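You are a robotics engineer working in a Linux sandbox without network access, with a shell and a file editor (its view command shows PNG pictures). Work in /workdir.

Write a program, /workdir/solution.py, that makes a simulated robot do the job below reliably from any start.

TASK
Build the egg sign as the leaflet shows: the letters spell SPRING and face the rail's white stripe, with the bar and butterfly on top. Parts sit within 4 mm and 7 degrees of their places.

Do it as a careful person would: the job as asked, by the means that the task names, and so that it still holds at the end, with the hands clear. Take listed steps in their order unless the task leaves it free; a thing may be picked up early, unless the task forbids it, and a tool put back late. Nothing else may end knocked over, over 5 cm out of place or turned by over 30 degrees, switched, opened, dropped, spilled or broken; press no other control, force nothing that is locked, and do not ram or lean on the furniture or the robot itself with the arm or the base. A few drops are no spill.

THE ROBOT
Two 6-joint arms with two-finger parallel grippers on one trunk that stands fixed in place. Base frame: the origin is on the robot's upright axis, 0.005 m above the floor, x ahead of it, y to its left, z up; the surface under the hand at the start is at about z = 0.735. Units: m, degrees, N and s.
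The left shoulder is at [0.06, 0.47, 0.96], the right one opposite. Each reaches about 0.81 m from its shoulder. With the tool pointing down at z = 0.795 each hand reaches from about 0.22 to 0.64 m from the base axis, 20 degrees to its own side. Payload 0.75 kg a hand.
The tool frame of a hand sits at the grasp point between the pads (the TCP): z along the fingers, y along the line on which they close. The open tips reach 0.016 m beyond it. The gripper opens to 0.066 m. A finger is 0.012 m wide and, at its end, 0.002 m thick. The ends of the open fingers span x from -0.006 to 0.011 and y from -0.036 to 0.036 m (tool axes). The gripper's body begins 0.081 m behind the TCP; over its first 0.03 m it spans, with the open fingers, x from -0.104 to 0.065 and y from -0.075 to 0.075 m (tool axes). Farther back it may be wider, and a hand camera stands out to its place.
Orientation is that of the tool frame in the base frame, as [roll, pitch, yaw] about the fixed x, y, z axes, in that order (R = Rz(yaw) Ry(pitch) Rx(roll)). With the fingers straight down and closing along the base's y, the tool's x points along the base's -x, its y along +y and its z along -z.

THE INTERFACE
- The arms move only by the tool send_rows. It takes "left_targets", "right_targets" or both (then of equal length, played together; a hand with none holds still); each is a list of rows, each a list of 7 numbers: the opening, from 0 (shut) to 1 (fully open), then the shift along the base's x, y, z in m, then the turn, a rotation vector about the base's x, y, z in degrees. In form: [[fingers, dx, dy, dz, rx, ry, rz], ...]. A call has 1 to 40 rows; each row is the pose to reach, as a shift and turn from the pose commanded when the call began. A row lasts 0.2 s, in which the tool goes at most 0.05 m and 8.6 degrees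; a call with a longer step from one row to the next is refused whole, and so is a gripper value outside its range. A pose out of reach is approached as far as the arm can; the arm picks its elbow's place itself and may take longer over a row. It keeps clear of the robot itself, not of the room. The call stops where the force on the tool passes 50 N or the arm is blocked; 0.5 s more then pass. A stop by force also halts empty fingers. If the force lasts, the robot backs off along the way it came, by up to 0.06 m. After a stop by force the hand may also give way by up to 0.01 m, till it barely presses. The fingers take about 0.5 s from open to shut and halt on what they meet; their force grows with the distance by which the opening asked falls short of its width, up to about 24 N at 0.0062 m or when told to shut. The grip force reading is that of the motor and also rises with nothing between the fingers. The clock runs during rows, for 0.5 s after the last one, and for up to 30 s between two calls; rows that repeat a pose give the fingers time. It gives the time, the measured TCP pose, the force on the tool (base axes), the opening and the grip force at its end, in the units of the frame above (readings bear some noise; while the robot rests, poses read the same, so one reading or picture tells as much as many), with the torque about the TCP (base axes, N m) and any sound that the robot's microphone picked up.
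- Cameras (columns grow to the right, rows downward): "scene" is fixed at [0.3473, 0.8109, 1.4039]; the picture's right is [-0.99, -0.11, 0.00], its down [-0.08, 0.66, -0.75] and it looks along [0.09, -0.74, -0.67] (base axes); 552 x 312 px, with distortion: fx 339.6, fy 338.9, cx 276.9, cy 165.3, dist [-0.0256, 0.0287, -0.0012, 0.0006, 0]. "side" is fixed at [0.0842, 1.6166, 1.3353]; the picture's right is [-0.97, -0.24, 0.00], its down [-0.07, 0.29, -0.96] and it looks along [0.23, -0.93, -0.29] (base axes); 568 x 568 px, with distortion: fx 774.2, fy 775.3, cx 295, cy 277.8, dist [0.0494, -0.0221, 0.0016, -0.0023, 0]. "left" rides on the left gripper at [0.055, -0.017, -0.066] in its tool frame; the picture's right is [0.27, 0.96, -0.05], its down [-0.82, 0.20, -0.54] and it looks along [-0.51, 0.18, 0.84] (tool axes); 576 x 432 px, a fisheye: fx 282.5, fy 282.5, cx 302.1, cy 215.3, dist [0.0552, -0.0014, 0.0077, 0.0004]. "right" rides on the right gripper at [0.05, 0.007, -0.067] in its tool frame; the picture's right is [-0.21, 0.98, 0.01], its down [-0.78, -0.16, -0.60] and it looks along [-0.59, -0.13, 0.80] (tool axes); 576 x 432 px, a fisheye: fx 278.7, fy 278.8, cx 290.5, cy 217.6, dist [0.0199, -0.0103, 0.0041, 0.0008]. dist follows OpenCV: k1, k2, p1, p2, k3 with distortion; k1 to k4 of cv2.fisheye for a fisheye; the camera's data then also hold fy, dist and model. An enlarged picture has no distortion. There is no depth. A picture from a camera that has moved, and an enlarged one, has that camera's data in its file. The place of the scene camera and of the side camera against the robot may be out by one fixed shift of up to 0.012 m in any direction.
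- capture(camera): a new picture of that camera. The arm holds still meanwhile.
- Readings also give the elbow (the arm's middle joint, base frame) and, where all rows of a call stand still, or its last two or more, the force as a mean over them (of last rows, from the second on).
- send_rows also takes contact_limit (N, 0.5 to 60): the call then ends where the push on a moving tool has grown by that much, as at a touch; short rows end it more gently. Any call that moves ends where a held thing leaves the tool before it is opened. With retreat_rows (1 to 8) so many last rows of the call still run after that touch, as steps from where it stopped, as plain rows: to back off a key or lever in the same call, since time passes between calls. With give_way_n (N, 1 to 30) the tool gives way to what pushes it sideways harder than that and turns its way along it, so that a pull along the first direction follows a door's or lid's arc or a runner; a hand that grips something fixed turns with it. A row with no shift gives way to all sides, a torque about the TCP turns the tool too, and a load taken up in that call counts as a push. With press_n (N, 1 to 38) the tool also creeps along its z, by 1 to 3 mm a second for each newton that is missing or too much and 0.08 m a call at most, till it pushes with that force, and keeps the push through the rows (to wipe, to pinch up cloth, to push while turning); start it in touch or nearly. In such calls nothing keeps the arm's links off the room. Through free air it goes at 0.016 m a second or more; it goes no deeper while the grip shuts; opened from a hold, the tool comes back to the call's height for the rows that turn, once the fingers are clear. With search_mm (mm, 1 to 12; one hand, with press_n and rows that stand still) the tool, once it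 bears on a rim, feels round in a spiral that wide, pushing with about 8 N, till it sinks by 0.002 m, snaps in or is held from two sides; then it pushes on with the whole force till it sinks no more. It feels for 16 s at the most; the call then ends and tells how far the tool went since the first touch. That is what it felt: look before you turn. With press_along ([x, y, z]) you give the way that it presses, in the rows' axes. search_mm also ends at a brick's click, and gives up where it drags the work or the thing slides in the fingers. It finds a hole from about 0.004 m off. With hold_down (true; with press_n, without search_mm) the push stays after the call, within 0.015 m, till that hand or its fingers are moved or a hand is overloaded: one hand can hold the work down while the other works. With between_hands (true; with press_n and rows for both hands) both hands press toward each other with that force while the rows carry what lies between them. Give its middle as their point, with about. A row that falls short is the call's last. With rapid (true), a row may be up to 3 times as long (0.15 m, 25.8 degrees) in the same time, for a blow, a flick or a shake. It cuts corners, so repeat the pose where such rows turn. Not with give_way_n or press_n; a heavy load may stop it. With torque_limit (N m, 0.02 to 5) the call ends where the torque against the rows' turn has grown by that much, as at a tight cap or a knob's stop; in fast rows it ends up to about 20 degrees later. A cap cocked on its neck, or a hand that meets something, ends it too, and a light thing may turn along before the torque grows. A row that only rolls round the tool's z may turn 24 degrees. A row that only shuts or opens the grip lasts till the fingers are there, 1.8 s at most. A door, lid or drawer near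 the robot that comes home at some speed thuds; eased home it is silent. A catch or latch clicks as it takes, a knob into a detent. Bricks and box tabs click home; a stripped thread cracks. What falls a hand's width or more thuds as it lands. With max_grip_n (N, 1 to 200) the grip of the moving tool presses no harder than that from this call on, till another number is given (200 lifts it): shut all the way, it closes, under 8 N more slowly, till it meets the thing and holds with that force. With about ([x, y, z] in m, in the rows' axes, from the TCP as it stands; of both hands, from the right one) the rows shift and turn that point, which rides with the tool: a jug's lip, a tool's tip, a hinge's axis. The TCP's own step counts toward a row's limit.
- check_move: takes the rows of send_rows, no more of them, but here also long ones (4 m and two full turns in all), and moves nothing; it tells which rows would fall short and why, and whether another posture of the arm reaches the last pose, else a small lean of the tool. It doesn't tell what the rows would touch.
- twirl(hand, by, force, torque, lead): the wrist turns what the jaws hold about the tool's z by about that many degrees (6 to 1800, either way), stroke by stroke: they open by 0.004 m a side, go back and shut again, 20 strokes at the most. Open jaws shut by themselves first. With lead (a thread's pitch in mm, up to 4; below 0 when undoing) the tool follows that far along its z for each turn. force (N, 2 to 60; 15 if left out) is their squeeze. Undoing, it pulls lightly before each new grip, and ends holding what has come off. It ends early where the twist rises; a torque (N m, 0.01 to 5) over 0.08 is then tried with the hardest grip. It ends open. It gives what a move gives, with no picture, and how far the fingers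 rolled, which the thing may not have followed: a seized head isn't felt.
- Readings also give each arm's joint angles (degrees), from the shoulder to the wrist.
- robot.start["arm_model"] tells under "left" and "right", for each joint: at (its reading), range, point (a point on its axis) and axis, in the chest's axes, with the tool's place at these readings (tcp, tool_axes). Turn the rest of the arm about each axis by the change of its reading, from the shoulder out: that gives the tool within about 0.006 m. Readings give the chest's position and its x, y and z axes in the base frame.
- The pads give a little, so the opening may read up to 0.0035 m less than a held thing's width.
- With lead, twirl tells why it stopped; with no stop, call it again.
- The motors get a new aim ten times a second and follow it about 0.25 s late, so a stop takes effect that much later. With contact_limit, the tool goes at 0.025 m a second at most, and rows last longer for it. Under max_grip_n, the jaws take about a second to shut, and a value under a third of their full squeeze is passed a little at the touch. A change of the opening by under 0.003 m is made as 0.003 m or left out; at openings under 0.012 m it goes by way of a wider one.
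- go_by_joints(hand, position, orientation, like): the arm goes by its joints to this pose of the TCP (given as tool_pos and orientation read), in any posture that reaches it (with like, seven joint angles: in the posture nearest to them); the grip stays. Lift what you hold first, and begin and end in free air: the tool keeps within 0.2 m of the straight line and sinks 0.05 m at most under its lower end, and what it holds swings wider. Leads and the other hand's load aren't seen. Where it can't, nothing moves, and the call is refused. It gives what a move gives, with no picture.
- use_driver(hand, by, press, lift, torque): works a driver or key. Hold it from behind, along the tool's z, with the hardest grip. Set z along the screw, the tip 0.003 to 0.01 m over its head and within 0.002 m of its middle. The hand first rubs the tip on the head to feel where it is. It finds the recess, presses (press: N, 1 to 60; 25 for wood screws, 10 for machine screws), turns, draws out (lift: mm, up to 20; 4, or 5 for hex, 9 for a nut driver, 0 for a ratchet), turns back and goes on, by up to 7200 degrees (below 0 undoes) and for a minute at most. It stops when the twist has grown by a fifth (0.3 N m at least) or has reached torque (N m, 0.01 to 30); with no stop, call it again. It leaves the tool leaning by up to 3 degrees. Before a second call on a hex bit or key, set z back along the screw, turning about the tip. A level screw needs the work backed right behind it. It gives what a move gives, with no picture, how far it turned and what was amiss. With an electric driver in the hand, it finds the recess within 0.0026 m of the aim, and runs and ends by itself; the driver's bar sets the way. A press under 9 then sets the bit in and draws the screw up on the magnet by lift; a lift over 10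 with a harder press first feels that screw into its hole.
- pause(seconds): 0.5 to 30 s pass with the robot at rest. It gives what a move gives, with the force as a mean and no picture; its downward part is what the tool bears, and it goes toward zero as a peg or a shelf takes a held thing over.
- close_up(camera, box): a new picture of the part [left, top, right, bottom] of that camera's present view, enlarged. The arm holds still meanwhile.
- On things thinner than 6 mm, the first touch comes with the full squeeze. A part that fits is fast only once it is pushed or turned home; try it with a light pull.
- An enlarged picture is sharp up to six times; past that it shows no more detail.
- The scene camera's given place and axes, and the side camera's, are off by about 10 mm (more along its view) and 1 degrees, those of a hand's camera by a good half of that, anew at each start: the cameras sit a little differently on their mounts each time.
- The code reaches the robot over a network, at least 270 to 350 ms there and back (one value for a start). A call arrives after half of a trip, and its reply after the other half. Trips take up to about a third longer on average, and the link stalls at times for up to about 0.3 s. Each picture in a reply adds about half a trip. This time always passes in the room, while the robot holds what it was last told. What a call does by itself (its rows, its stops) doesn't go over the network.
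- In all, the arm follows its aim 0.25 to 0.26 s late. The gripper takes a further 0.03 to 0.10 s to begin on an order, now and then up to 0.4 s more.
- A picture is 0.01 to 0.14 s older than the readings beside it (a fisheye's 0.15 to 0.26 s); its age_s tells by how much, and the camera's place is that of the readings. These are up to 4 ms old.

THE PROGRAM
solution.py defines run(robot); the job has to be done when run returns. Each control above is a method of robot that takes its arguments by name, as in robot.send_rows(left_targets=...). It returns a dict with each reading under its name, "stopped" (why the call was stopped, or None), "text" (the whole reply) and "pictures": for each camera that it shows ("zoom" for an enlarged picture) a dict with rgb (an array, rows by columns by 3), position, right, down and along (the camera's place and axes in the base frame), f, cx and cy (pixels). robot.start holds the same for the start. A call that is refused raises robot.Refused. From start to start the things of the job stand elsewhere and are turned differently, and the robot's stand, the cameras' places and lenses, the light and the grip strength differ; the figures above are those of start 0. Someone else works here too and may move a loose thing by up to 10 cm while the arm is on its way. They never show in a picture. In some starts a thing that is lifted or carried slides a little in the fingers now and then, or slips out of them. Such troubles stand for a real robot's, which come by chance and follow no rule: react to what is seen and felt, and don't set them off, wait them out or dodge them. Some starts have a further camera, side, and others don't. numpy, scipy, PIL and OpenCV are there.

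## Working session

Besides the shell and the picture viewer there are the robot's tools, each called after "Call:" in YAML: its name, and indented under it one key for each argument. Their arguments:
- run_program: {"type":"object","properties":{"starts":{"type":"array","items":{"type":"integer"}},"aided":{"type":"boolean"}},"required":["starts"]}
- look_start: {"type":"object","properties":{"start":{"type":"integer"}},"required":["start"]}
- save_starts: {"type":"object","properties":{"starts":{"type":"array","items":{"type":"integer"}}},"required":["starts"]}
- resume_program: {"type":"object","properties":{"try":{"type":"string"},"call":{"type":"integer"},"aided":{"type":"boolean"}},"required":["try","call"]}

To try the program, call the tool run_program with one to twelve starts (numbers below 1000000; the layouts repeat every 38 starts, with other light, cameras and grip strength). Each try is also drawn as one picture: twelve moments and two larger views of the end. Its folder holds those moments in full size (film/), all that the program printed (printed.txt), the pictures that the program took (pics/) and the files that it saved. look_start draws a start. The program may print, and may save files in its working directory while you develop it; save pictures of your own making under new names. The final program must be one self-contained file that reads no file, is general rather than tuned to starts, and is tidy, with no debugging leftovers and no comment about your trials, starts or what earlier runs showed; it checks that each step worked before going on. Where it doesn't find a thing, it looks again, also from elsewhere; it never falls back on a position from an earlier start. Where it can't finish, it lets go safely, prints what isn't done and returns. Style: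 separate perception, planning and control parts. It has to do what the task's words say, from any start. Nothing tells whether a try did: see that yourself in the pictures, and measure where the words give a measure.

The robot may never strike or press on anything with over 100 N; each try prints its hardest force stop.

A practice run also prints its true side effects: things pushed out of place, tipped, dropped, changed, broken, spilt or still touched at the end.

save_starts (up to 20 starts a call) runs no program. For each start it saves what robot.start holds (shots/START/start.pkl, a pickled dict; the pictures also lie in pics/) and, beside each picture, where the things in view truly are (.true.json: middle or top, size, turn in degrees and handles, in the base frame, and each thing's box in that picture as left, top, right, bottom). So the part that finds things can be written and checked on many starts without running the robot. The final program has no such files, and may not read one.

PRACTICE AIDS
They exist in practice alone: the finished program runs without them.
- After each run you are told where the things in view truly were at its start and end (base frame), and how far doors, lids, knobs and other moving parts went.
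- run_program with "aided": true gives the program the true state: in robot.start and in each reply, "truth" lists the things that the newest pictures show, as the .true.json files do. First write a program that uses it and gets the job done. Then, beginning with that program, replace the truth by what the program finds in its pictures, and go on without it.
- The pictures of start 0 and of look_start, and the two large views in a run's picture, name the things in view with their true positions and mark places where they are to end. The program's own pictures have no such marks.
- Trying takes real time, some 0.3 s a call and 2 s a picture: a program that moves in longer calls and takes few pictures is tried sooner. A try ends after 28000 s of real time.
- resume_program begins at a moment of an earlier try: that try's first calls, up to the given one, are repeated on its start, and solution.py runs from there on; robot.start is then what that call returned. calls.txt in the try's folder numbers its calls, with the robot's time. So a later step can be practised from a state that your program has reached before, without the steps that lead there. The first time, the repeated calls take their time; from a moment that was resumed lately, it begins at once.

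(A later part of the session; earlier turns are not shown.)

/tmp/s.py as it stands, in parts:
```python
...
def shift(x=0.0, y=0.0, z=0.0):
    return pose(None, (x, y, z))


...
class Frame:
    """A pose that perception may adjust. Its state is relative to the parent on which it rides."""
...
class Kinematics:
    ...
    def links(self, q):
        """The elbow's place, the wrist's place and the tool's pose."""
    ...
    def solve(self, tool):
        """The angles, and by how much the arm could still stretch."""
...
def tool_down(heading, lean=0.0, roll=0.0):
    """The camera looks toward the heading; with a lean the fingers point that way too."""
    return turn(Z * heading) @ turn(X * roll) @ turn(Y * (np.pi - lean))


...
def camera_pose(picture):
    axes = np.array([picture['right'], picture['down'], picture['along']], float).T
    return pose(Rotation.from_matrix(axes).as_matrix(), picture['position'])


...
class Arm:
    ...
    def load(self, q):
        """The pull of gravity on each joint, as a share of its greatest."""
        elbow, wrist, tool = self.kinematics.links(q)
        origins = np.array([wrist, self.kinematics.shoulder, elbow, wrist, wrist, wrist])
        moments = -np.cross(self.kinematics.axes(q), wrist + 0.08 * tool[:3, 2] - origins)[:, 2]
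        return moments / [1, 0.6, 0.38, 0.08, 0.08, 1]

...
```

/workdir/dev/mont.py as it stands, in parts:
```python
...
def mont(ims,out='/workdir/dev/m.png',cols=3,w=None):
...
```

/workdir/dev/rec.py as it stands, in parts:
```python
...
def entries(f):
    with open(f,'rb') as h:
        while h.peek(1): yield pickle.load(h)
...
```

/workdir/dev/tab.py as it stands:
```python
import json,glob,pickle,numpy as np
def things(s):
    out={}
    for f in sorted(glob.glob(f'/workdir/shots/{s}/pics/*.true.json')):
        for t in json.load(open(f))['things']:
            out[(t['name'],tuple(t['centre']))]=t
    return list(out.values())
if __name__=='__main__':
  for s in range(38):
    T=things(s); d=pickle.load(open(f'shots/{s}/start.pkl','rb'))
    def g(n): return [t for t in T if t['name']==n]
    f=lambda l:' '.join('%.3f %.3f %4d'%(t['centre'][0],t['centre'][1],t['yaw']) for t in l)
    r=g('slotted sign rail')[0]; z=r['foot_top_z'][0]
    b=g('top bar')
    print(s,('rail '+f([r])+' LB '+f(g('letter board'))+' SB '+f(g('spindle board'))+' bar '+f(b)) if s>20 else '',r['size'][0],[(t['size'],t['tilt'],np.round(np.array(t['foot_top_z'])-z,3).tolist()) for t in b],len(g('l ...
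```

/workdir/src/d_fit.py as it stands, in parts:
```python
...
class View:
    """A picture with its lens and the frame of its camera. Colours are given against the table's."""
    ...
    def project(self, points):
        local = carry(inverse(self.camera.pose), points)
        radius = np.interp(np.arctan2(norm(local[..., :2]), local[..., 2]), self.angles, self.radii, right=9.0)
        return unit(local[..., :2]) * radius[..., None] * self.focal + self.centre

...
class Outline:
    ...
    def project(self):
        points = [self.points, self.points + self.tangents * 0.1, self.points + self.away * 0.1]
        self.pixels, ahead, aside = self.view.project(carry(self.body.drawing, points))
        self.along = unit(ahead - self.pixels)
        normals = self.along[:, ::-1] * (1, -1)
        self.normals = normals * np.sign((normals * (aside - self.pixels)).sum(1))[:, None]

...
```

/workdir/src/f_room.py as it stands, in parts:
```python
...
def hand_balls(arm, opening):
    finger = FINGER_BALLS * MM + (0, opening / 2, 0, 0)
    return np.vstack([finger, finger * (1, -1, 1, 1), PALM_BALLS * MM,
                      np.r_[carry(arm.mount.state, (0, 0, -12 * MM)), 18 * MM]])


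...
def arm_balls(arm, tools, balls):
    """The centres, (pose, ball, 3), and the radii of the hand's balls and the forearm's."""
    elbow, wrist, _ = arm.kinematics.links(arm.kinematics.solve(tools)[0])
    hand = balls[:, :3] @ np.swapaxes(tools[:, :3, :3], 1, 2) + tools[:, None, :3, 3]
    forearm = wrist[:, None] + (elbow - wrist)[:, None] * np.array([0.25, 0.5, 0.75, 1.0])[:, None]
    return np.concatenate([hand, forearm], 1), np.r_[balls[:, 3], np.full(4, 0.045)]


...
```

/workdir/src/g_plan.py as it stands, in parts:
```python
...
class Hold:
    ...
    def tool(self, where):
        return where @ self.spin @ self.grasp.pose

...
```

```bash
cd /workdir && grep -n "" runs/031_start201/log.txt | sed -n '/#39[0-9]/,/#46[0-9]/p' | cut -c1-230; sed -n 415,428p runs/031_start201/calls.txt | cut -c1-250; cat src/f_room.py
```

```text
207:#390 enter -0.2,0.0,5.7/0.1,0.1,-0.1 op13.6 F0,-1,2
208:#394 scores rai=96/437 let=95/37 spi=92/396 bar=89/27
209:#394   tips at=[[-0.8, 0.0, 12.9]] angle=0.4042
210:#395 home -1.8,2.1,-0.6/0.5,0.3,-0.4 op13.6 F-1,1,8
211:#399 scores rai=93/411 let=95/36 spi=92/396 bar=92/26
212:#399   tips at=[[-0.7, 0.2, 0.8]] angle=1.342
213:#407 scores rai=88/1140 let=98/79 spi=89/499 bar=90/46
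214:#407   tips at=[[-0.4, 0.1, 0.6]] angle=0.1209
215:#407 DONE rai -2,-1,-1/-1 | spi 1,-1,-0/0 847s
216:#407 == take spindle 2 side=left cost=0 grasp=0
217:#410 scores let=100/24 spi=91/83 bar=93/30
218:#413 scores let=100/23 spi=80/322 bar=96/32
219:#416 grip 0.6,0.5,0.6/0.0,0.1,-0.1 op30.6 F0,0,1
220:#417 shut op13.9 F1,0,1 width=0.0148
221:#418 lifted op13.6 F0,-0,-2
222:#418 == put spindle 2 cost=0 home=True
223:#419 out 0.6,4.8,27.2/0.0,0.0,0.0 room=32.29
224:#422 TROUBLE the right arm was stopped: stopped in row 13 (right hand): the arm was blocked (upper arm on something outside); the commanded pose is now the measured one
225:#423 == put spindle 2 cost=0 home=True
226:#430 scores rai=94/512 let=92/199 spi=91/351 bar=73/26
227:#430   tips at=[[-17.7, -4.6, 86.3]] angle=1.027
228:#435 scores rai=94/505 let=90/198 spi=94/396 bar=63/25
229:#435   tips at=[[2.9, 0.1, 31.2]] angle=0.9108
230:#438 enter 0.7,1.0,2.9/0.4,0.0,0.3 op13.6 F1,-1,2
231:#442 scores rai=91/504 let=86/189 spi=93/406 bar=62/25
232:#442   tips at=[[0.3, -0.4, 15.3]] angle=0.05463
233:#443 home -0.8,1.5,0.2/0.5,0.2,0.1 op13.6 F1,-3,6
234:#447 scores rai=92/533 let=87/178 spi=91/358 bar=63/25
235:#447   tips at=[[0.4, 0.2, 0.5]] angle=0.1717
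236:#455 scores rai=91/1038 let=88/186 spi=91/507 bar=55/25
237:#455   tips at=[[0.3, 0.2, 0.6]] angle=0.09659
238:#455 DONE rai -2,-1,-1/-1 | spi -4,-1,-0/0 959s
239:#460 scores spi=97/314 bar=98/230
415 763.4 s send_rows
416 765.8 s send_rows
417 767.6 s send_rows
418 770.9 s send_rows
419 776.6 s send_rows
420 778.9 s send_rows
421 784.5 s send_rows
422 788.2 s send_rows
423 789.8 s send_rows
424 791.5 s send_rows
425 796.8 s send_rows
426 798.1 s go_by_joints
427 798.5 s capture
428 799.0 s close_up


# ====================================================================== planning: room, routes and viewpoints

# Balls that cover the hand, as (x, y, z, radius) in millimetres; a finger's y counts from its pad.
FINGER_BALLS = np.array([(1, 2, 13, 3), (6.5, 2, 13, 3), (-1, 4.5, 4, 5), (6.5, 4.5, 4, 5), (-4, 7, -7, 7), (7, 7, -7, 7),
                         (-7, 10, -20, 10), (9, 10, -20, 10), (-12, 16, -38, 15), (14, 16, -38, 15),
                         (-13, 18, -62, 19), (14, 18, -62, 19)])
PALM_BALLS = np.array([(0, -52, -101, 26), (0, 52, -101, 26), (0, 0, -110, 38), (42, 0, -104, 25), (-50, 0, -106, 25),
                       (-83, 0, -108, 24), (0, 0, -155, 45), (0, 0, -205, 48)])
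CLUTTER_HEIGHT = 0.29
AMPLE = 0.05
FREE_AIR = 0.025
DRAWN_BACK = np.array([-25, 95]) * DEG


def hand_balls(arm, opening):
    finger = FINGER_BALLS * MM + (0, opening / 2, 0, 0)
    return np.vstack([finger, finger * (1, -1, 1, 1), PALM_BALLS * MM,
                      np.r_[carry(arm.mount.state, (0, 0, -12 * MM)), 18 * MM]])


def part_balls(part, in_hand):
    centres, radius = part.shape.filling
    return np.insert(carry(in_hand, centres * part.mm), 3, radius * part.mm, axis=1)


def arm_balls(arm, tools, balls):
    """The centres, (pose, ball, 3), and the radii of the hand's balls and the forearm's."""
    elbow, wrist, _ = arm.kinematics.links(arm.kinematics.solve(tools)[0])
    hand = balls[:, :3] @ np.swapaxes(tools[:, :3, :3], 1, 2) + tools[:, None, :3, 3]
    forearm = wrist[:, None] + (elbow - wrist)[:, None] * np.array([0.25, 0.5, 0.75, 1.0])[:, None]
    return np.concatenate([hand, forearm], 1), np.r_[balls[:, 3], np.full(4, 0.045)]


def gaps(centres, radii, bodies):
    """For each pose, the least gap between its balls and the bodies; no more than AMPLE."""
    least = np.full(centres.shape[:2], AMPLE)
    for body in bodies:
        local = carry(inverse(body.drawing), centres)
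        corners = body.shape.corners
        boxed = norm(local - np.clip(local, corners.min(0), corners.max(0))) * body.mm
        near = np.nonzero(boxed - radii < least)
        distance = body.shape.clearance(local[near]) * body.mm
        distance = np.where(distance > 0, np.maximum(distance, boxed[near]), distance)
        least[near] = np.minimum(least[near], distance - radii[near[1]])
    return least.min(1)


def sweep(way):
    return np.abs(np.diff(way, axis=0)) @ (1, 1, 1, 0.4, 0.4, 0.3)


class Room:
    """Tells how much room a hand has. Only the space over the work and toward the robot is known to be
    free; elsewhere other things may stand, so the hands stay high."""

    def __init__(self, world, arms):
        self.world, self.arms = world, arms
        self.desk = self.free = None
        self.trunk = Body('trunk', trunk_shape([arm.kinematics.shoulder / MM for arm in arms]))
        fingers = [Body('finger', shape, state=shift(y=side * (FULL_OPENING / 2 - 3 * MM))) for side, shape in FINGERS.items()]
        self.fields = {arm: View(arm.robot.start['pictures'][arm.side], arm.mount, fingers) for arm in arms}

    def mark_out(self, views):
        """Notes where the table is certain to bear: under the work, and in front of it as far as its top is seen."""
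        world = self.world
        corners = np.vstack([body.corners[:, :2] for body in world.known])
        shoulders = [arm.kinematics.shoulder[:2] + (-0.2, 0.15 * arm.sign) for arm in self.arms]
        bare = ndimage.binary_erosion(top_view(views, PAINTS['table'], world.height, world.known)[0] > 0.8, iterations=7)
        in_front = (GRID[..., 0] < world.rail.position[0]) & (np.abs(GRID[..., 1] - world.rail.position[1]) < 0.3)
        self.desk = ConvexHull(np.vstack([corners, GRID[bare & in_front]])).equations
        self.free = ConvexHull(np.vstack([corners, shoulders])).equations

    def clutter_gaps(self, centres, radii):
        above = centres[..., 2] - radii - self.world.height - CLUTTER_HEIGHT
        inside = -AMPLE if self.free is None else 0.08 - beyond(self.free, centres) - radii
        return np.minimum(np.maximum(above, inside).min(1), AMPLE)

    def table_gaps(self, centres, radii):
        return (centres[..., 2] - radii).min(1) - self.world.height

    def balls(self, arm):
        balls = hand_balls(arm, arm.opening)
        return balls if arm.held is None else np.vstack([balls, part_balls(arm.held, arm.held.state)])

    def arm_gaps(self, centres, radii, other, tools):
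        """The gaps to the other arm at any of these poses, less a margin."""
        theirs, their_radii = arm_balls(other, np.array(tools), self.balls(other))
        big = their_radii > 6 * MM
        theirs, their_radii = theirs[:, big].reshape(-1, 3), np.tile(their_radii[big], len(theirs))
        ours = centres[:, radii > 6 * MM]
        distances = cdist(ours.reshape(-1, 3), theirs) - their_radii
        return (distances.min(1).reshape(ours.shape[:2]) - radii[radii > 6 * MM]).min(1) - 0.03

    def fixed_gaps(self, centres, radii, held):
        """The gaps to all but the arms and the held part. What may stand beside the work counts less."""
        bodies = [body for body in self.world.known if body is not held] + [self.trunk]
        clutter = self.clutter_gaps(centres, radii)
        return np.min([gaps(centres, radii, bodies), self.table_gaps(centres, radii),
                       np.where(clutter > 0, 0.02 + clutter, 0.02 + 0.2 * clutter)], axis=0)

    def clearance(self, arm, tools, other_tools=()):
        centres, radii = arm_balls(arm, tools, self.balls(arm))
        return np.minimum(self.fixed_gaps(centres, radii, arm.held),
                          self.arm_gaps(centres, radii, arm.other, [arm.other.tool.pose, *other_tools]))

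    @staticmethod
    def ways(ends):
        """Ways between two postures, the plainest first: raised at the shoulder, then also drawn back."""
        def raised(angles):
            return ends - np.outer(angles, (0, DEG, 0, 0, 0, 0))

        random = np.random.default_rng(0)
        ways = [raised(angles) for angles in itertools.product((0, 6, 14, 26), repeat=2)]
        for _ in range(250):
            vias = ends + (ends[::-1] - ends) * random.random((2, 6)) ** 3
            vias[:, 1:3] += (DRAWN_BACK - vias[:, 1:3]) * random.random((2, 2))
            ways.append(np.insert(raised(random.uniform(0, 20, 2)), 1, vias, axis=0))
        ways = [np.insert(ends, 1, way, axis=0) for way in ways]
        return sorted(ways, key=lambda way: sweep(way).sum() + 0.1 * len(way))

    def way_out(self, arm, start):
        """The nearest pose in free air to which a hand can go straight, upward and back along its fingers."""
        moves = box(*[np.arange(7) * 0.014] * 2, [0])
        tools = np.array([shift(z=up * share) @ start @ shift(z=-back * share)
                          for up, back, _ in moves for share in np.linspace(0, 1, 14)])
        room = np.where(arm.spare_reach(tools) >= min(arm.spare_reach(start), 0), self.clearance(arm, tools), -1)
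        room = room.reshape(len(moves), -1)
        worth = 3 * np.minimum(room.min(1), 5 * MM) + np.minimum(room[:, -1], FREE_AIR) - 0.15 * norm(moves)
        return tools.reshape(len(moves), -1, 4, 4)[worth.argmax(), -1]

    def route(self, arm, goal):
        """Joint waypoints to a pose, and how much room they lack."""
        ends = np.array([arm.true_angles(), arm.kinematics.solve(goal)[0]])
        at_ends = self.clearance(arm, arm.kinematics.tool(ends))

        def lack(way, stride):
            path = [np.linspace(a, b, int(length / stride) + 2) for a, b, length in zip(way, way[1:], sweep(way))]
            tools = arm.kinematics.tool(np.vstack(path))
            away = norm(tools[:, None, :3, 3] - tools[[0, -1], :3, 3])
            needed = np.minimum((at_ends - 2 * MM + 0.2 * np.maximum(away - 0.03, 0)).min(1), FREE_AIR)
            return max((needed - self.clearance(arm, tools)).max(), 0)

        best = None, np.inf
        for way in self.ways(ends):
            if lack(way, 4 * DEG) < best[1] - 1 * MM:
                best = min(best, (way[1:], lack(way, 0.8 * DEG)), key=lambda option: option[1])
            if best[1] <= 2 * MM:
                break
        return best

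    def viewpoint(self, arm, points, cost, other_tools=(), distances=(0.2, 0.27, 0.35, 0.45, 0.58)):
        """A pose from which the hand's camera sees the points; cost(sights, distances) rates the lines of sight."""
        target = points.mean(0)
        bearing, dip, distance, ahead, aside = np.array(list(itertools.product(
            np.arange(-180, 180, 12) * DEG, np.array([22, 32, 45, 60, 78]) * DEG, distances,
            np.array([18, 42]) * DEG, np.array([-30, 0, 30]) * DEG))).T
        eye = arm.mount.state[:3, 3]
        through_gap = ahead > 30 * DEG
        aside = np.where(through_gap, np.where(aside == 0, -eye[1] / 0.1, np.nan), aside)
        in_tool = unit(np.c_[-np.sin(ahead), np.tan(aside), np.cos(ahead)])
        with np.errstate(invalid='ignore'):
            slope = np.arccos(np.sin(dip) / np.cos(aside))
        heading = bearing - np.arctan2(in_tool[:, 1], np.cos(aside) * np.sin(slope))
        sights = np.c_[np.cos(dip) * np.cos(bearing), np.cos(dip) * np.sin(bearing), -np.sin(dip)]
        rotations = about_z(heading) @ about_y(np.pi - (slope - ahead))
        tools = poses(rotations, target - sights * distance[:, None] - rotations @ eye)
        some = np.flatnonzero(np.isfinite(slope))
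        some = some[arm.spare_reach(tools[some]) > 0.015]
        travel = np.abs(arm.kinematics.solve(tools[some])[0] - arm.true_angles()).max(1)
        costs = cost(sights[some], distance[some]) + 0.15 * travel + 0.1 * through_gap[some]
        blockers = self.world.known + arm.other.stance.bodies + [self.trunk]
        best, best_cost = None, np.inf
        for batch in np.array_split(np.argsort(costs), len(some) // 40 + 1):
            if not len(batch) or costs[batch[0]] > best_cost:
                break
            for k, room in zip(batch, self.clearance(arm, tools[some[batch]], other_tools)):
                if room > FREE_AIR and costs[k] < best_cost:
                    tool, field = tools[some[k]], self.fields[arm]
                    local = carry(inverse(tool), points)
                    seen = field.contains(field.project(local), 25) & field.sees(local, [])
                    if costs[k] + 4 * (1 - seen.mean()) < best_cost:
                        seen &= ~self.hidden(carry(tool, eye), points, blockers)
                    if costs[k] + 4 * (1 - seen.mean()) < best_cost:
                        best, best_cost = tool, costs[k] + 4 * (1 - seen.mean())
        return best

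    @staticmethod
    def hidden(eye, points, bodies):
        """Which points are hidden by bodies other than those in which they lie."""
        hidden = np.zeros(len(points), bool)
        for body in bodies:
            hidden |= body.hides(eye, points, 1.0) & (body.clearance(points) > 1.5 * MM)
        return hidden
```

```bash
cd /workdir/dev && export OMP_NUM_THREADS=1 && cat > t33.py <<'E'
from rec import *
import sys
run=sys.argv[1]; a,b=int(sys.argv[2]),int(sys.argv[3])
for e in entries('/workdir/runs/%s/rec.pkl'%run):
    if a<=e[0]<=b and e[1] in('send_rows','go_by_joints'):
        o=e[3]; print(e[0],e[1],list(e[2].keys()),o['stopped']); 
        for s in('left','right'): print('   ',s,o[s+'_tool_pos'],o[s+'_joint angles'],o[s+'_elbow'],o[s+'_force'])
M=pickle.load(open('/workdir/runs/%s/moves.pkl'%run,'rb'))
for m in M:
    if a<=m['n']<=b: print(m['n'],m['side'],(m['q0']/DEG).round(),(m['q']/DEG).round()); print((m['c'][::2]/DEG).round()) if m['n']==int(sys.argv[4]) else None
E
python t33.py 031_start201 420 424 422; ls ../runs/031_start201/film | head -20
```

```text
420 send_rows ['left_targets'] None
    left [0.4086, 0.3364, 0.9119] [8.9, 8.9, 0.0, 111.4, 26.2, 62.1, -93.1] [0.1639, 0.4539, 1.247] [-0.4, 0.3, -2.9]
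    right [0.2725, -0.4593, 1.1256] [4.7, -28.6, 0.0, 104.5, -2.0, 100.3, 3.6] [-0.0308, -0.4781, 1.2518] [2.2, 1.3, 0.9]
421 send_rows ['left_targets'] None
    left [0.3274, -0.0825, 0.9479] [62.6, 43.1, 0.0, 47.3, 5.2, 70.6, -1.7] [0.174, 0.2491, 1.1379] [-0.7, 0.0, 0.6]
    right [0.2725, -0.4593, 1.1256] [4.7, -28.6, 0.0, 104.5, -2.0, 100.3, 3.6] [-0.0308, -0.4781, 1.2518] [2.3, 0.2, 1.5]
422 send_rows ['right_targets'] stopped in row 13 (right hand): the arm was blocked (upper arm on something outside); the commanded pose is now the measured one
    left [0.328, -0.0835, 0.9479] [62.6, 43.2, 0.0, 47.3, 5.2, 70.2, -1.7] [0.175, 0.2489, 1.1381] [1.8, -2.9, 0.4]
    right [0.2842, -0.2465, 1.0812] [65.5, -32.0, 0.0, 129.2, -44.6, 52.3, 80.0] [0.015, -0.569, 1.246] [0.4, -1.1, -2.3]
423 send_rows ['left_targets'] None
    left [0.3275, -0.0826, 0.9477] [62.6, 43.2, 0.0, 47.3, 5.2, 70.5, -1.7] [0.175, 0.2489, 1.1381] [-1.3, 2.2, -0.5]
    right [0.2841, -0.2466, 1.0813] [65.5, -32.0, 0.0, 129.2, -44.6, 52.3, 80.0] [0.015, -0.569, 1.246] [0.2, 0.2, -2.2]
424 send_rows ['left_targets'] None
    left [0.33, -0.078, 0.9398] [62.2, 43.2, 0.0, 48.6, 5.2, 70.2, -2.2] [0.1759, 0.2501, 1.138] [1.6, -3.9, 1.5]
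    right [0.2841, -0.2466, 1.0813] [65.5, -32.0, 0.0, 129.2, -44.6, 52.3, 80.0] [0.015, -0.569, 1.246] [0.1, -0.9, -2.5]
420 left [-10.  23. 102. -28.  57.  95.] [ -9.  20. 100. -26.  62.  93.]
421 left [ -9.  20. 100. -26.  62.  93.] [-63.  54.  36.  -5.  71.   2.]
422 right [  5. -17.  93.  -2. 100.   4.] [ 65. -21. 118. -45.  52.  80.]
[[  7. -18.  94.  -4.  98.   7.]
 [ 19. -19.  98. -12.  90.  20.]
 [ 34. -20. 104. -21.  79.  37.]
 [ 48. -21. 109. -30.  68.  54.]
 [ 63. -22. 115. -40.  58.  70.]
 [ 77. -23. 120. -49.  47.  87.]
 [ 86. -18. 123. -55.  40.  98.]
 [ 86.  -7. 123. -55.  40.  98.]
 [ 86.   0. 123. -55.  40.  98.]
 [ 86.   3. 123. -55.  40.  98.]]
423 left [-63.  54.  36.  -5.  71.   2.] [-63.  54.  36.  -5.  71.   2.]
424 left [-63.  54.  36.  -5.  71.   2.] [-62.  54.  37.  -5.  70.   2.]
00_0s.png
01_45s.png
02_88s.png
03_130s.png
04_195s.png
05_272s.png
06_375s.png
07_523s.png
08_715s.png
09_842s.png
10_984s.png
11_1051s.png
```

View /workdir/runs/031_start201/film.png

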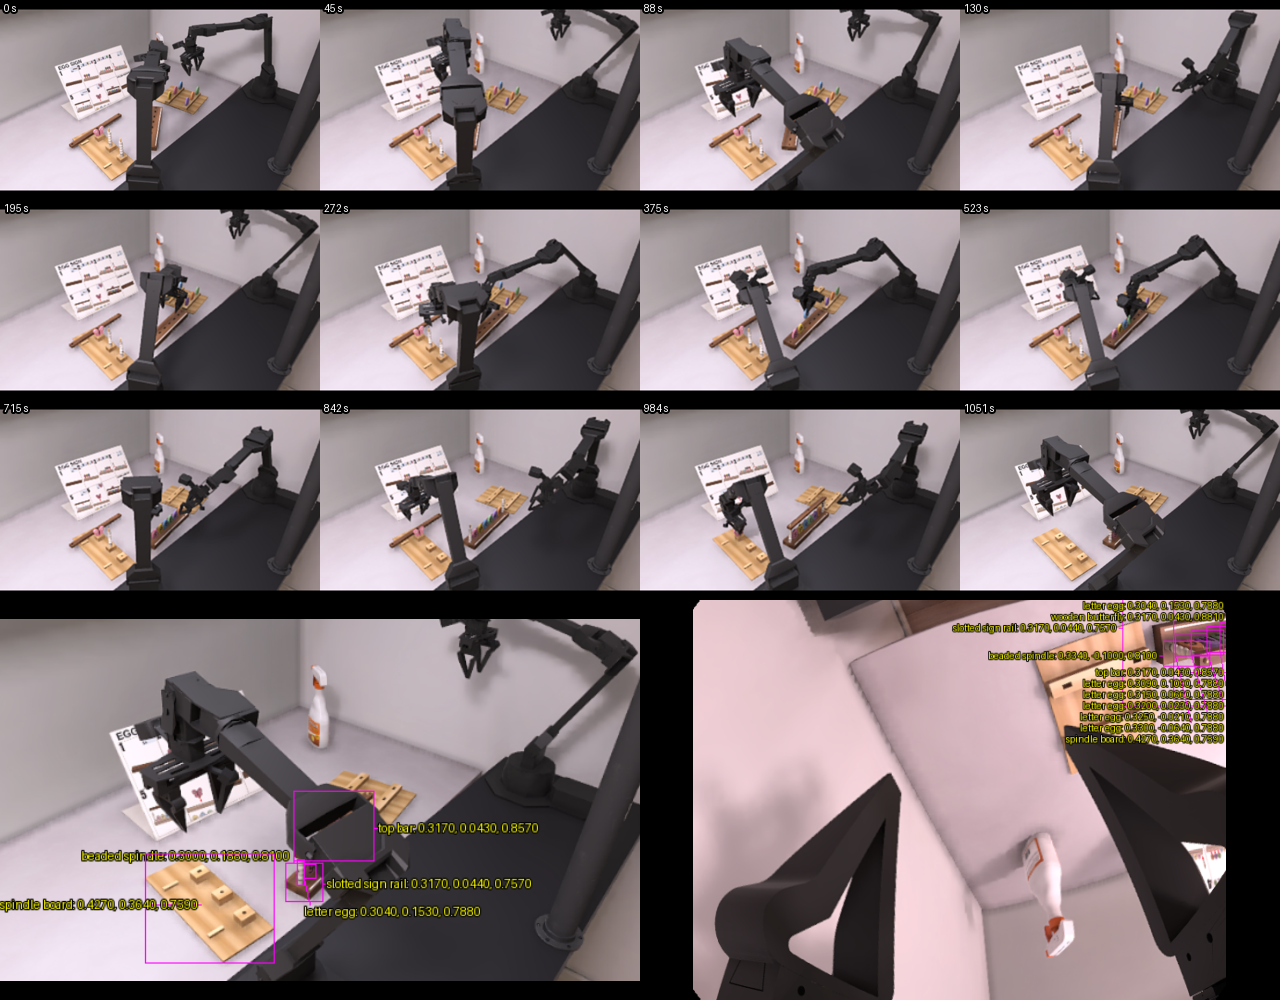

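```bash
cd /workdir/dev && export OMP_NUM_THREADS=1 && grep -n -A14 "^def trunk_shape\|^def link_shape" ../src/b_shapes.py; ls ../shots | wc -l; ls ../runs/031_start201/pics | head -12; grep -n -A32 "^def top_view" ../src/*.py; grep -n "^GRID" ../src/*.py; cat mont.py
```

```text
296:def link_shape():
297-    shape = Shape()
298-    shape.add_piece(prism(ellipse(0, 0, 50, corners=8), -40, 320), None)
299-    return shape
300-
301-
302-def camera_shape():
303-    shape = Shape()
304-    shape.add_piece(box((-11, 11), (-11, 11), (-24, -2)), None)
305-    return shape
306-
307-
308:def trunk_shape(shoulders):
309-    """The beam and the two sockets on which the arms stand, with the margin that the robot keeps round them."""
310-    shape = Shape()
311-    for shoulder in shoulders:
312-        shape.add_piece(shoulder + box((-120, 125), (-120, 120), (-200, 60)), None)
313-    shape.add_piece(np.vstack([shoulder + box((-200, 175), (-150, 150), (-400, -125)) for shoulder in shoulders]), None)
314-    return shape
315-
316-
317-TRUE_SIZE = Numbers([1.0])
318-
319-
320-class Body(Frame):
321-    def __init__(self, name, shape, scale=TRUE_SIZE, state=None, parent=None):
322-        super().__init__(state, parent)
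42
000_left.json
000_left.png
000_right.json
000_right.png
000_scene.json
000_scene.png
000_side.json
000_side.png
010_left.json
010_left.png
013_left.json
013_left.png
../src/e_see.py:63:def top_view(views, paint, height, others):
../src/e_see.py-64-    """How much each cell of the grid looks like the paint at that height, and which cells are seen."""
../src/e_see.py-65-    points = level(GRID.reshape(-1, 2), height)
../src/e_see.py-66-    total, count = np.zeros((2, len(points)), np.float32)
../src/e_see.py-67-    for view in views:
../src/e_see.py-68-        seen = view.sees(points, others)
../src/e_see.py-69-        total[seen] += likeness(sample(view.image, view.project(points[seen])), paint)
../src/e_see.py-70-        count += seen
../src/e_see.py-71-    return (total / np.maximum(count, 1)).reshape(GRID.shape[:2]), np.minimum(count, 1).reshape(GRID.shape[:2])
../src/e_see.py-72-
../src/e_see.py-73-
../src/e_see.py-74-def patches(like, seen, footprint):
../src/e_see.py-75-    """The best places for a patch of this outline in a top view, as (score, pose)."""
../src/e_see.py-76-    planes = ConvexHull(footprint).equations
../src/e_see.py-77-    reach = int((norm(footprint).max() + 25 * MM) / CELL)
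../src/e_see.py-78-    offsets = np.stack(np.meshgrid(*[np.arange(-reach, reach + 1) * CELL] * 2, indexing='ij'), -1)
../src/e_see.py-79-    best, best_yaw = np.zeros((2, *like.shape))
../src/e_see.py-80-    for yaw in np.arange(0, 180, 4) * DEG:
../src/e_see.py-81-        outside = beyond(planes, offsets @ about_z(yaw)[:2, :2])
../src/e_see.py-82-        means = []
../src/e_see.py-83-        for mask in (outside < -1 * MM, (outside > 4 * MM) & (outside < 22 * MM)):
../src/e_see.py-84-            kernel = np.float32(mask / mask.sum())
../src/e_see.py-85-            means += [cv2.filter2D(image, -1, kernel, borderType=cv2.BORDER_CONSTANT) for image in (like, seen)]
../src/e_see.py-86-        inner, inner_seen, ring, ring_seen = np.maximum(means, 1e-3)
../src/e_see.py-87-        score = (inner / inner_seen - ring / ring_seen) * np.sqrt(inner_seen)
../src/e_see.py-88-        score[np.minimum(inner_seen, ring_seen) < 0.5] = 0
../src/e_see.py-89-        best_yaw[score > best] = yaw
../src/e_see.py-90-        best = np.maximum(best, score)
../src/e_see.py-91-    found = []
../src/e_see.py-92-    for _ in range(4):
../src/e_see.py-93-        cell = np.unravel_index(best.argmax(), best.shape)
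../src/e_see.py-94-        found.append((best[cell], flat_pose(*GRID[cell], best_yaw[cell])))
../src/e_see.py-95-        best[norm(GRID - GRID[cell]) < 0.4 * reach * CELL] = 0
../src/e_see.py:8:GRID = np.stack(np.meshgrid(np.arange(0.15, 0.95, CELL), np.arange(-0.8, 0.8, CELL), indexing='ij'), -1)
import cv2,sys,numpy as np
def mont(ims,out='/workdir/dev/m.png',cols=3,w=None):
    ims=[cv2.imread(i) if isinstance(i,str) else i for i in ims]
    ims=[i if i.ndim==3 else cv2.cvtColor(i,cv2.COLOR_GRAY2BGR) for i in ims]
    if w: ims=[cv2.resize(i,(w,int(i.shape[0]*w/i.shape[1])),interpolation=cv2.INTER_AREA if w<i.shape[1] else cv2.INTER_CUBIC) for i in ims]
    W=max(i.shape[1] for i in ims); rows=[]
    for k in range(0,len(ims),cols):
        r=ims[k:k+cols]; H=max(i.shape[0] for i in r)
        c=np.zeros((H,W*cols,3),np.uint8)
        for j,i in enumerate(r): c[:i.shape[0],j*W:j*W+i.shape[1]]=i
        rows.append(c)
    cv2.imwrite(out,np.vstack(rows))
if __name__=='__main__':
    mont(sys.argv[3:],cols=int(sys.argv[1]),w=int(sys.argv[2]))
```

```bash
cd /workdir/dev && export OMP_NUM_THREADS=1 && cat > t34.py <<'E'
from dv import *
from mont import mont
import glob,os
ims=[]
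for s in range(38):
    f='/workdir/shots/%d/start.pkl'%s
    if not os.path.exists(f): print('no',s); continue
    st=pickle.load(open(f,'rb')); p=st['pictures']['scene']
    v=View(p,Frame(camera_pose(p)),[])
    im=np.ascontiguousarray(p['rgb'][...,::-1]).copy()
    for y,c in((-.6,(0,0,255)),(-.7,(0,160,0)),(-.8,(255,0,0)),(.6,(0,0,255)),(.7,(0,160,0))):
        P=v.project(np.array([(x,y,.735) for x in np.linspace(0,.8,17)]))
        for q in P:
            if np.isfinite(q).all() and abs(q).max()<3000: cv2.circle(im,tuple(int(a) for a in q),2,c,-1)
    cv2.putText(im,str(s),(5,25),0,.9,(0,0,255),2); ims.append(im); print(s,np.round(p['position'],2),end='; ')
mont(ims[:20],'/workdir/dev/m0.png',4,450); mont(ims[20:],'/workdir/dev/m1.png',4,450)
E
python t34.py
```

```text
0 [0.35 0.81 1.4 ]; 1 [0.6  0.64 1.38]; 2 [0.48 0.74 1.42]; 3 [-0.01  1.15  1.57]; 4 [0.36 0.72 1.4 ]; 5 [0.56 0.63 1.49]; 6 [0.21 1.14 2.14]; 7 [0.41 0.95 1.53]; 8 [0.12 0.35 1.61]; 9 [0.49 0.71 1.41]; 10 [0.48 0.52 1.58]; 11 [0.64 0.72 1.46]; 12 [0.22 1.48 1.88]; 13 [-0.3   0.85  2.19]; 14 [0.16 0.38 1.65]; 15 [0.37 0.79 1.45]; 16 [0.45 0.7  1.53]; 17 [-0.44  1.    1.96]; 18 [ 0.21 -0.43  1.66]; 19 [0.22 0.84 1.73]; 20 [0.74 0.97 1.66]; 21 [0.26 0.76 1.39]; 22 [0.38 0.51 1.62]; 23 [0.2  0.95 2.18]; 24 [ 0.45 -0.58  1.62]; 25 [-0.49  1.25  1.79]; 26 [ 0.2  -0.61  1.63]; 27 [0.6  0.76 1.53]; 28 [-0.    0.61  1.92]; 29 [ 0.23 -0.57  1.65]; 30 [-0.41  1.5   2.23]; 31 [0.52 0.83 1.47]; 32 [-0.54  1.2   1.72]; 33 [ 0.28 -0.45  1.61]; 34 [-0.2   0.96  2.12]; 35 [0.23 0.83 1.39]; 36 [0.7 0.7 1.4]; 37 [1.09 1.41 1.97]; 
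```

View /workdir/dev/m0.png

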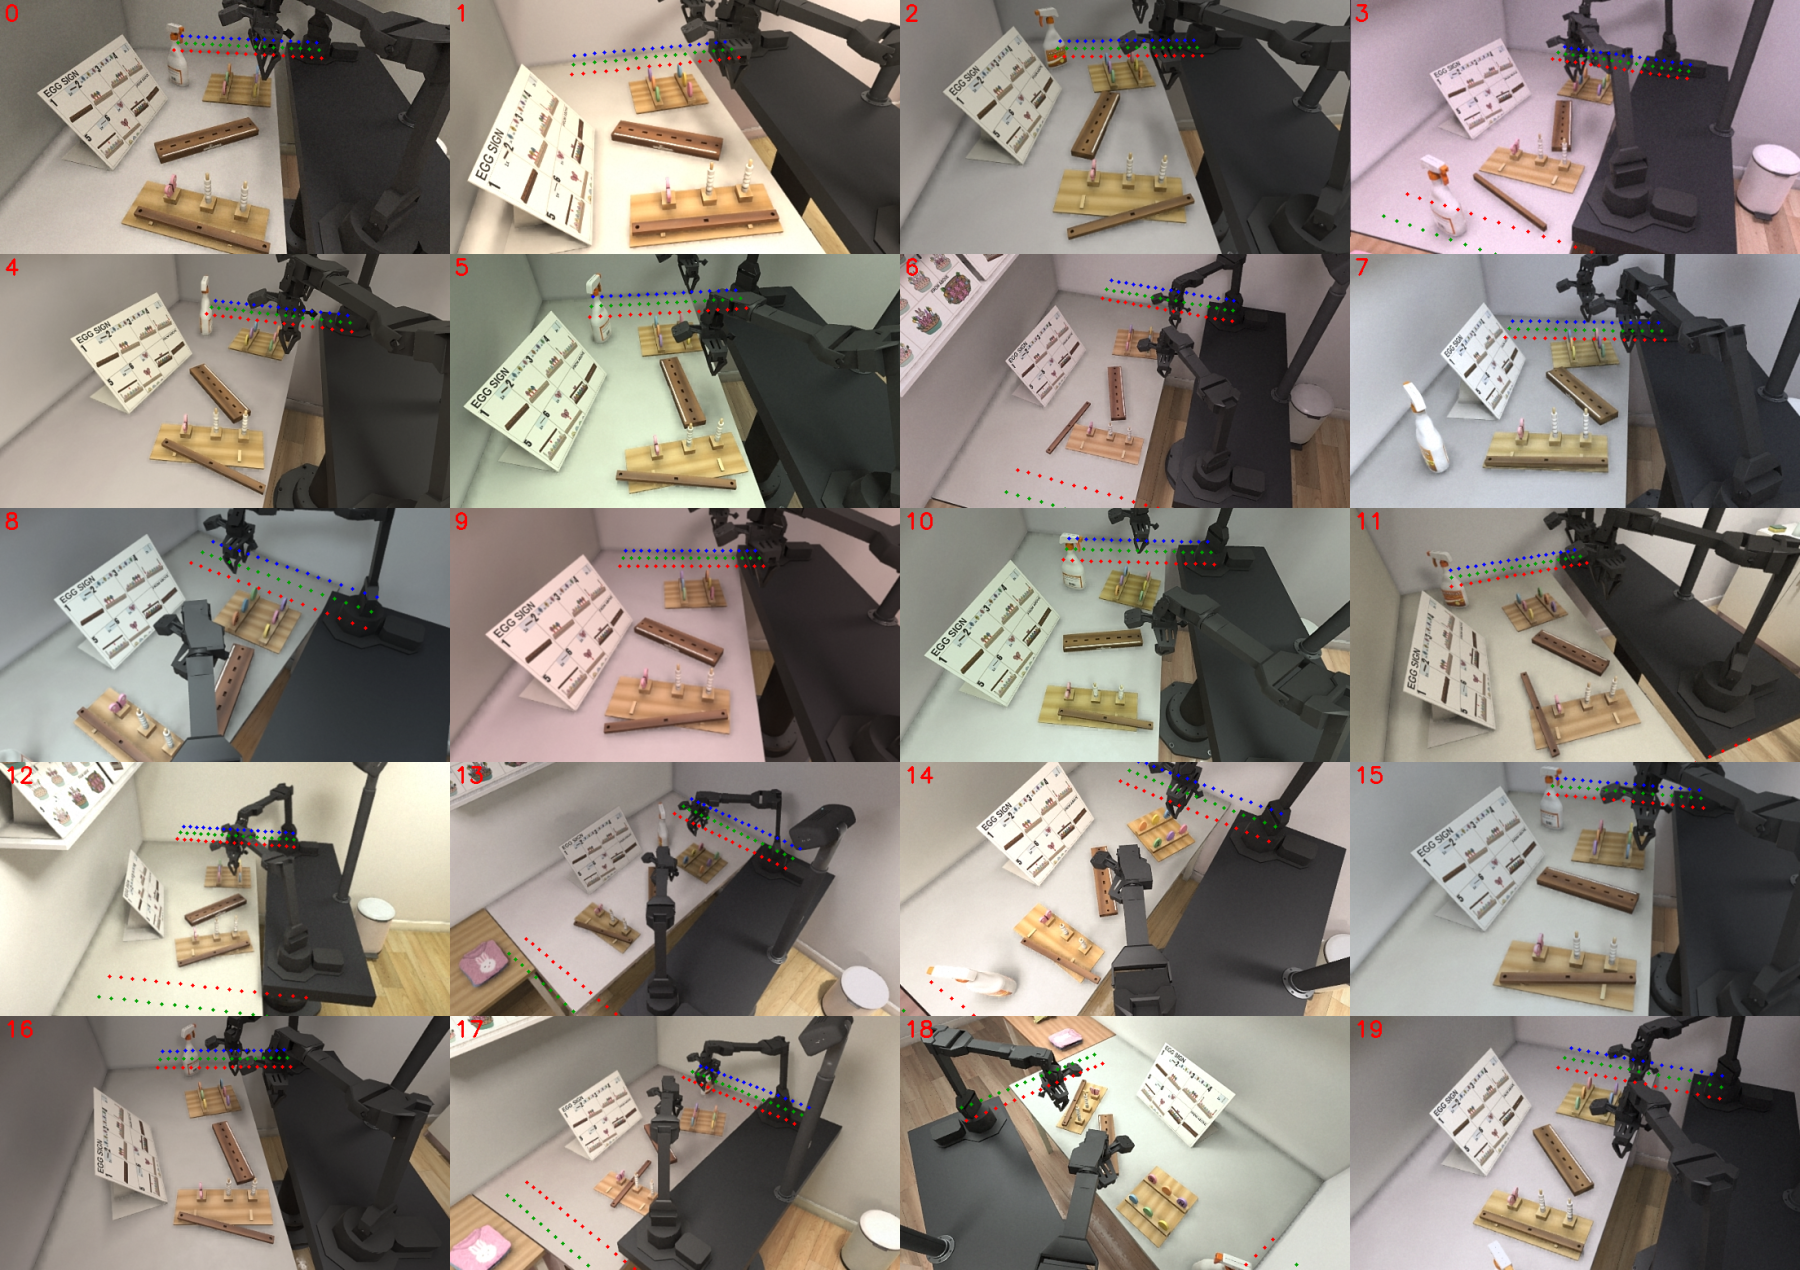

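View /workdir/dev/m1.png

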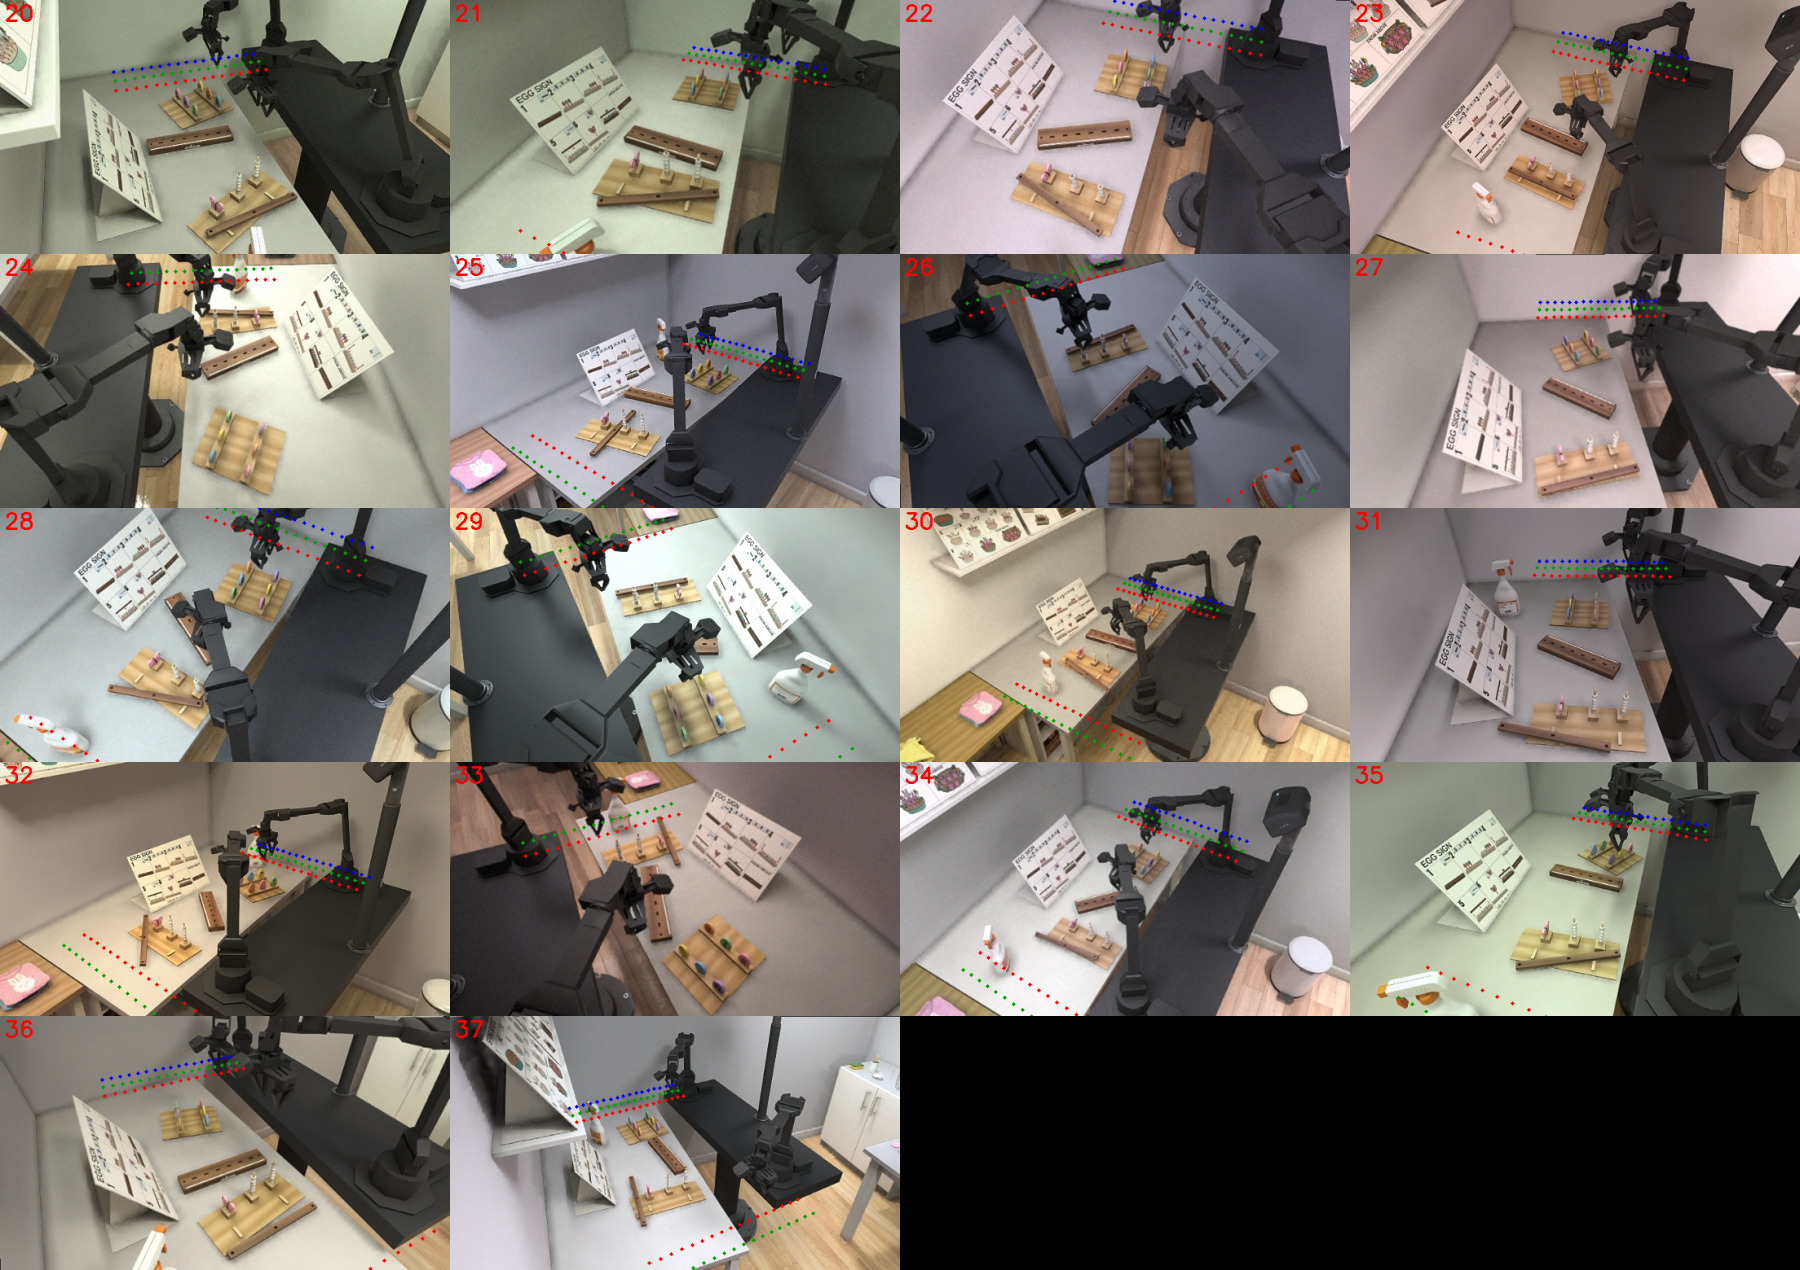

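```bash
cd /workdir/dev && export OMP_NUM_THREADS=1 && cat > t35.py <<'E'
from rec import *
import glob,sys
class R: start=pickle.load(open('/workdir/shots/0/start.pkl','rb')); Refused=RuntimeError
arms={s:Arm(R,s) for s in('left','right')}
def ext(arm,q):
    tools=arm.kinematics.tool(q); c,r=arm_balls(arm,tools,hand_balls(arm,.066))
    e,w,_=arm.kinematics.links(q); back=e+(e-w)*.15
    return (c[:,:-4,1]*arm.sign+r[:-4]).max(), (back[:,1]*arm.sign+.045).max(), (c[...,0]+r).max()
for f in sorted(glob.glob('/workdir/runs/%s*/moves.pkl'%sys.argv[1])):
    M=pickle.load(open(f,'rb')); o=[]
    for s,a in arms.items():
        E=np.array([(*ext(a,np.r_[[m['q0']],m['c']]),m['n']) for m in M if m['side']==s and len(m['c'])])
        o.append('%s hand %.3f#%d elbow %.3f#%d (%d) x %.2f'%(s[0],E[:,0].max(),E[E[:,0].argmax(),3],E[:,1].max(),E[E[:,1].argmax(),3],(E[:,1]>.59).sum(),E[:,2].max()))
    print(f.split('/')[3],*o,sep=' | ')
a=arms['left']
for l in LOOKOUTS+MORE_LOOKOUTS+[PARKING]:
    x,y,h,hd,ln=l; print(l,np.round(ext(a,a.kinematics.solve((shift(x,y,.735+h)@tool_down(hd*DEG,ln*DEG))[None])[0]),3))
E
python t35.py 0[23][81]
```

```text
028_start147 | l hand 0.623#591 elbow 0.561#311 (0) x 0.74 | r hand 0.540#12 elbow 0.549#41 (0) x 0.68
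028_start168 | l hand 0.541#298 elbow 0.577#302 (0) x 0.61 | r hand 0.540#3 elbow 0.617#24 (2) x 0.62
028_start171 | l hand 0.774#3 elbow 0.582#97 (0) x 0.73 | r hand 0.542#404 elbow 0.614#404 (1) x 0.70
028_start175 | l hand 0.540#24 elbow 0.548#17 (0) x 0.67 | r hand 0.560#107 elbow 0.556#25 (0) x 0.65
028_start176 | l hand 0.764#3 elbow 0.587#115 (0) x 0.55 | r hand 0.630#100 elbow 0.564#118 (0) x 0.56
028_start177 | l hand 0.547#22 elbow 0.554#116 (0) x 0.66 | r hand 0.540#2 elbow 0.563#23 (0) x 0.60
028_start179 | l hand 0.605#505 elbow 0.557#423 (0) x 0.72 | r hand 0.540#3 elbow 0.606#520 (1) x 0.70
028_start180 | l hand 0.544#23 elbow 0.551#16 (0) x 0.68 | r hand 0.541#341 elbow 0.568#60 (0) x 0.60
028_start183 | l hand 0.540#2 elbow 0.562#97 (0) x 0.70 | r hand 0.541#577 elbow 0.611#450 (1) x 0.65
028_start184 | l hand 0.572#327 elbow 0.550#17 (0) x 0.71 | r hand 0.540#3 elbow 0.657#340 (1) x 0.62
028_start186 | l hand 0.541#24 elbow 0.566#319 (0) x 0.58 | r hand 0.569#273 elbow 0.549#33 (0) x 0.61
028_start187 | l hand 0.607#401 elbow 0.550#7 (0) x 0.66 | r hand 0.539#3 elbow 0.551#33 (0) x 0.58
031_start176 | l hand 0.764#3 elbow 0.595#11 (2) x 0.70 | r hand 0.578#31 elbow 0.627#341 (1) x 0.65
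031_start191 | l hand 0.540#6 elbow 0.551#19 (0) x 0.70 | r hand 0.630#29 elbow 0.551#29 (0) x 0.65
031_start192 | l hand 0.548#25 elbow 0.586#81 (0) x 0.63 | r hand 0.564#67 elbow 0.584#26 (0) x 0.63
031_start196 | l hand 0.624#464 elbow 0.550#16 (0) x 0.76 | r hand 0.540#102 elbow 0.554#571 (0) x 0.65
031_start197 | l hand 0.541#185 elbow 0.549#18 (0) x 0.69 | r hand 0.699#28 elbow 0.565#30 (0) x 0.65
031_start199 | l hand 0.544#23 elbow 0.550#16 (0) x 0.67 | r hand 0.542#328 elbow 0.627#425 (1) x 0.62
031_start201 | l hand 0.540#574 elbow 0.558#87 (0) x 0.67 | r hand 0.540#6 elbow 0.679#422 (3) x 0.61
031_start202 | l hand 0.559#414 elbow 0.593#517 (1) x 0.58 | r hand 0.542#511 elbow 0.549#34 (0) x 0.63
031_start203 | l hand 0.653#416 elbow 0.551#17 (0) x 0.70 | r hand 0.553#63 elbow 0.637#380 (1) x 0.59
031_start204 | l hand 0.541#25 elbow 0.578#77 (0) x 0.68 | r hand 0.552#149 elbow 0.550#34 (0) x 0.61
031_start205 | l hand 0.544#449 elbow 0.549#16 (0) x 0.64 | r hand 0.540#5 elbow 0.577#421 (0) x 0.62
031_start41 | l hand 0.647#437 elbow 0.577#447 (0) x 0.64 | r hand 0.543#499 elbow 0.599#397 (1) x 0.58
(0.28, 0.12, 0.39, -15, 2) [0.197 0.449 0.38 ]
(0.3, 0.3, 0.4, 0, 4) [0.378 0.547 0.399]
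(0.48, 0.42, 0.37, -80, 8) [0.505 0.511 0.555]
(0.42, 0.17, 0.35, 70, 0) [0.272 0.429 0.495]
(0.42, 0.35, 0.42, 0, 18) [0.428 0.519 0.49 ]
(0.4, 0.12, 0.39, -15, 20) [0.205 0.439 0.464]
(0.32, 0.55, 0.4, 0, 8) [0.628 0.486 0.411]
(0.26, 0.15, 0.38, 0, -8) [0.228 0.47  0.381]
(0.26, 0.46, 0.38, 0, 0) [0.538 0.522 0.367]
```

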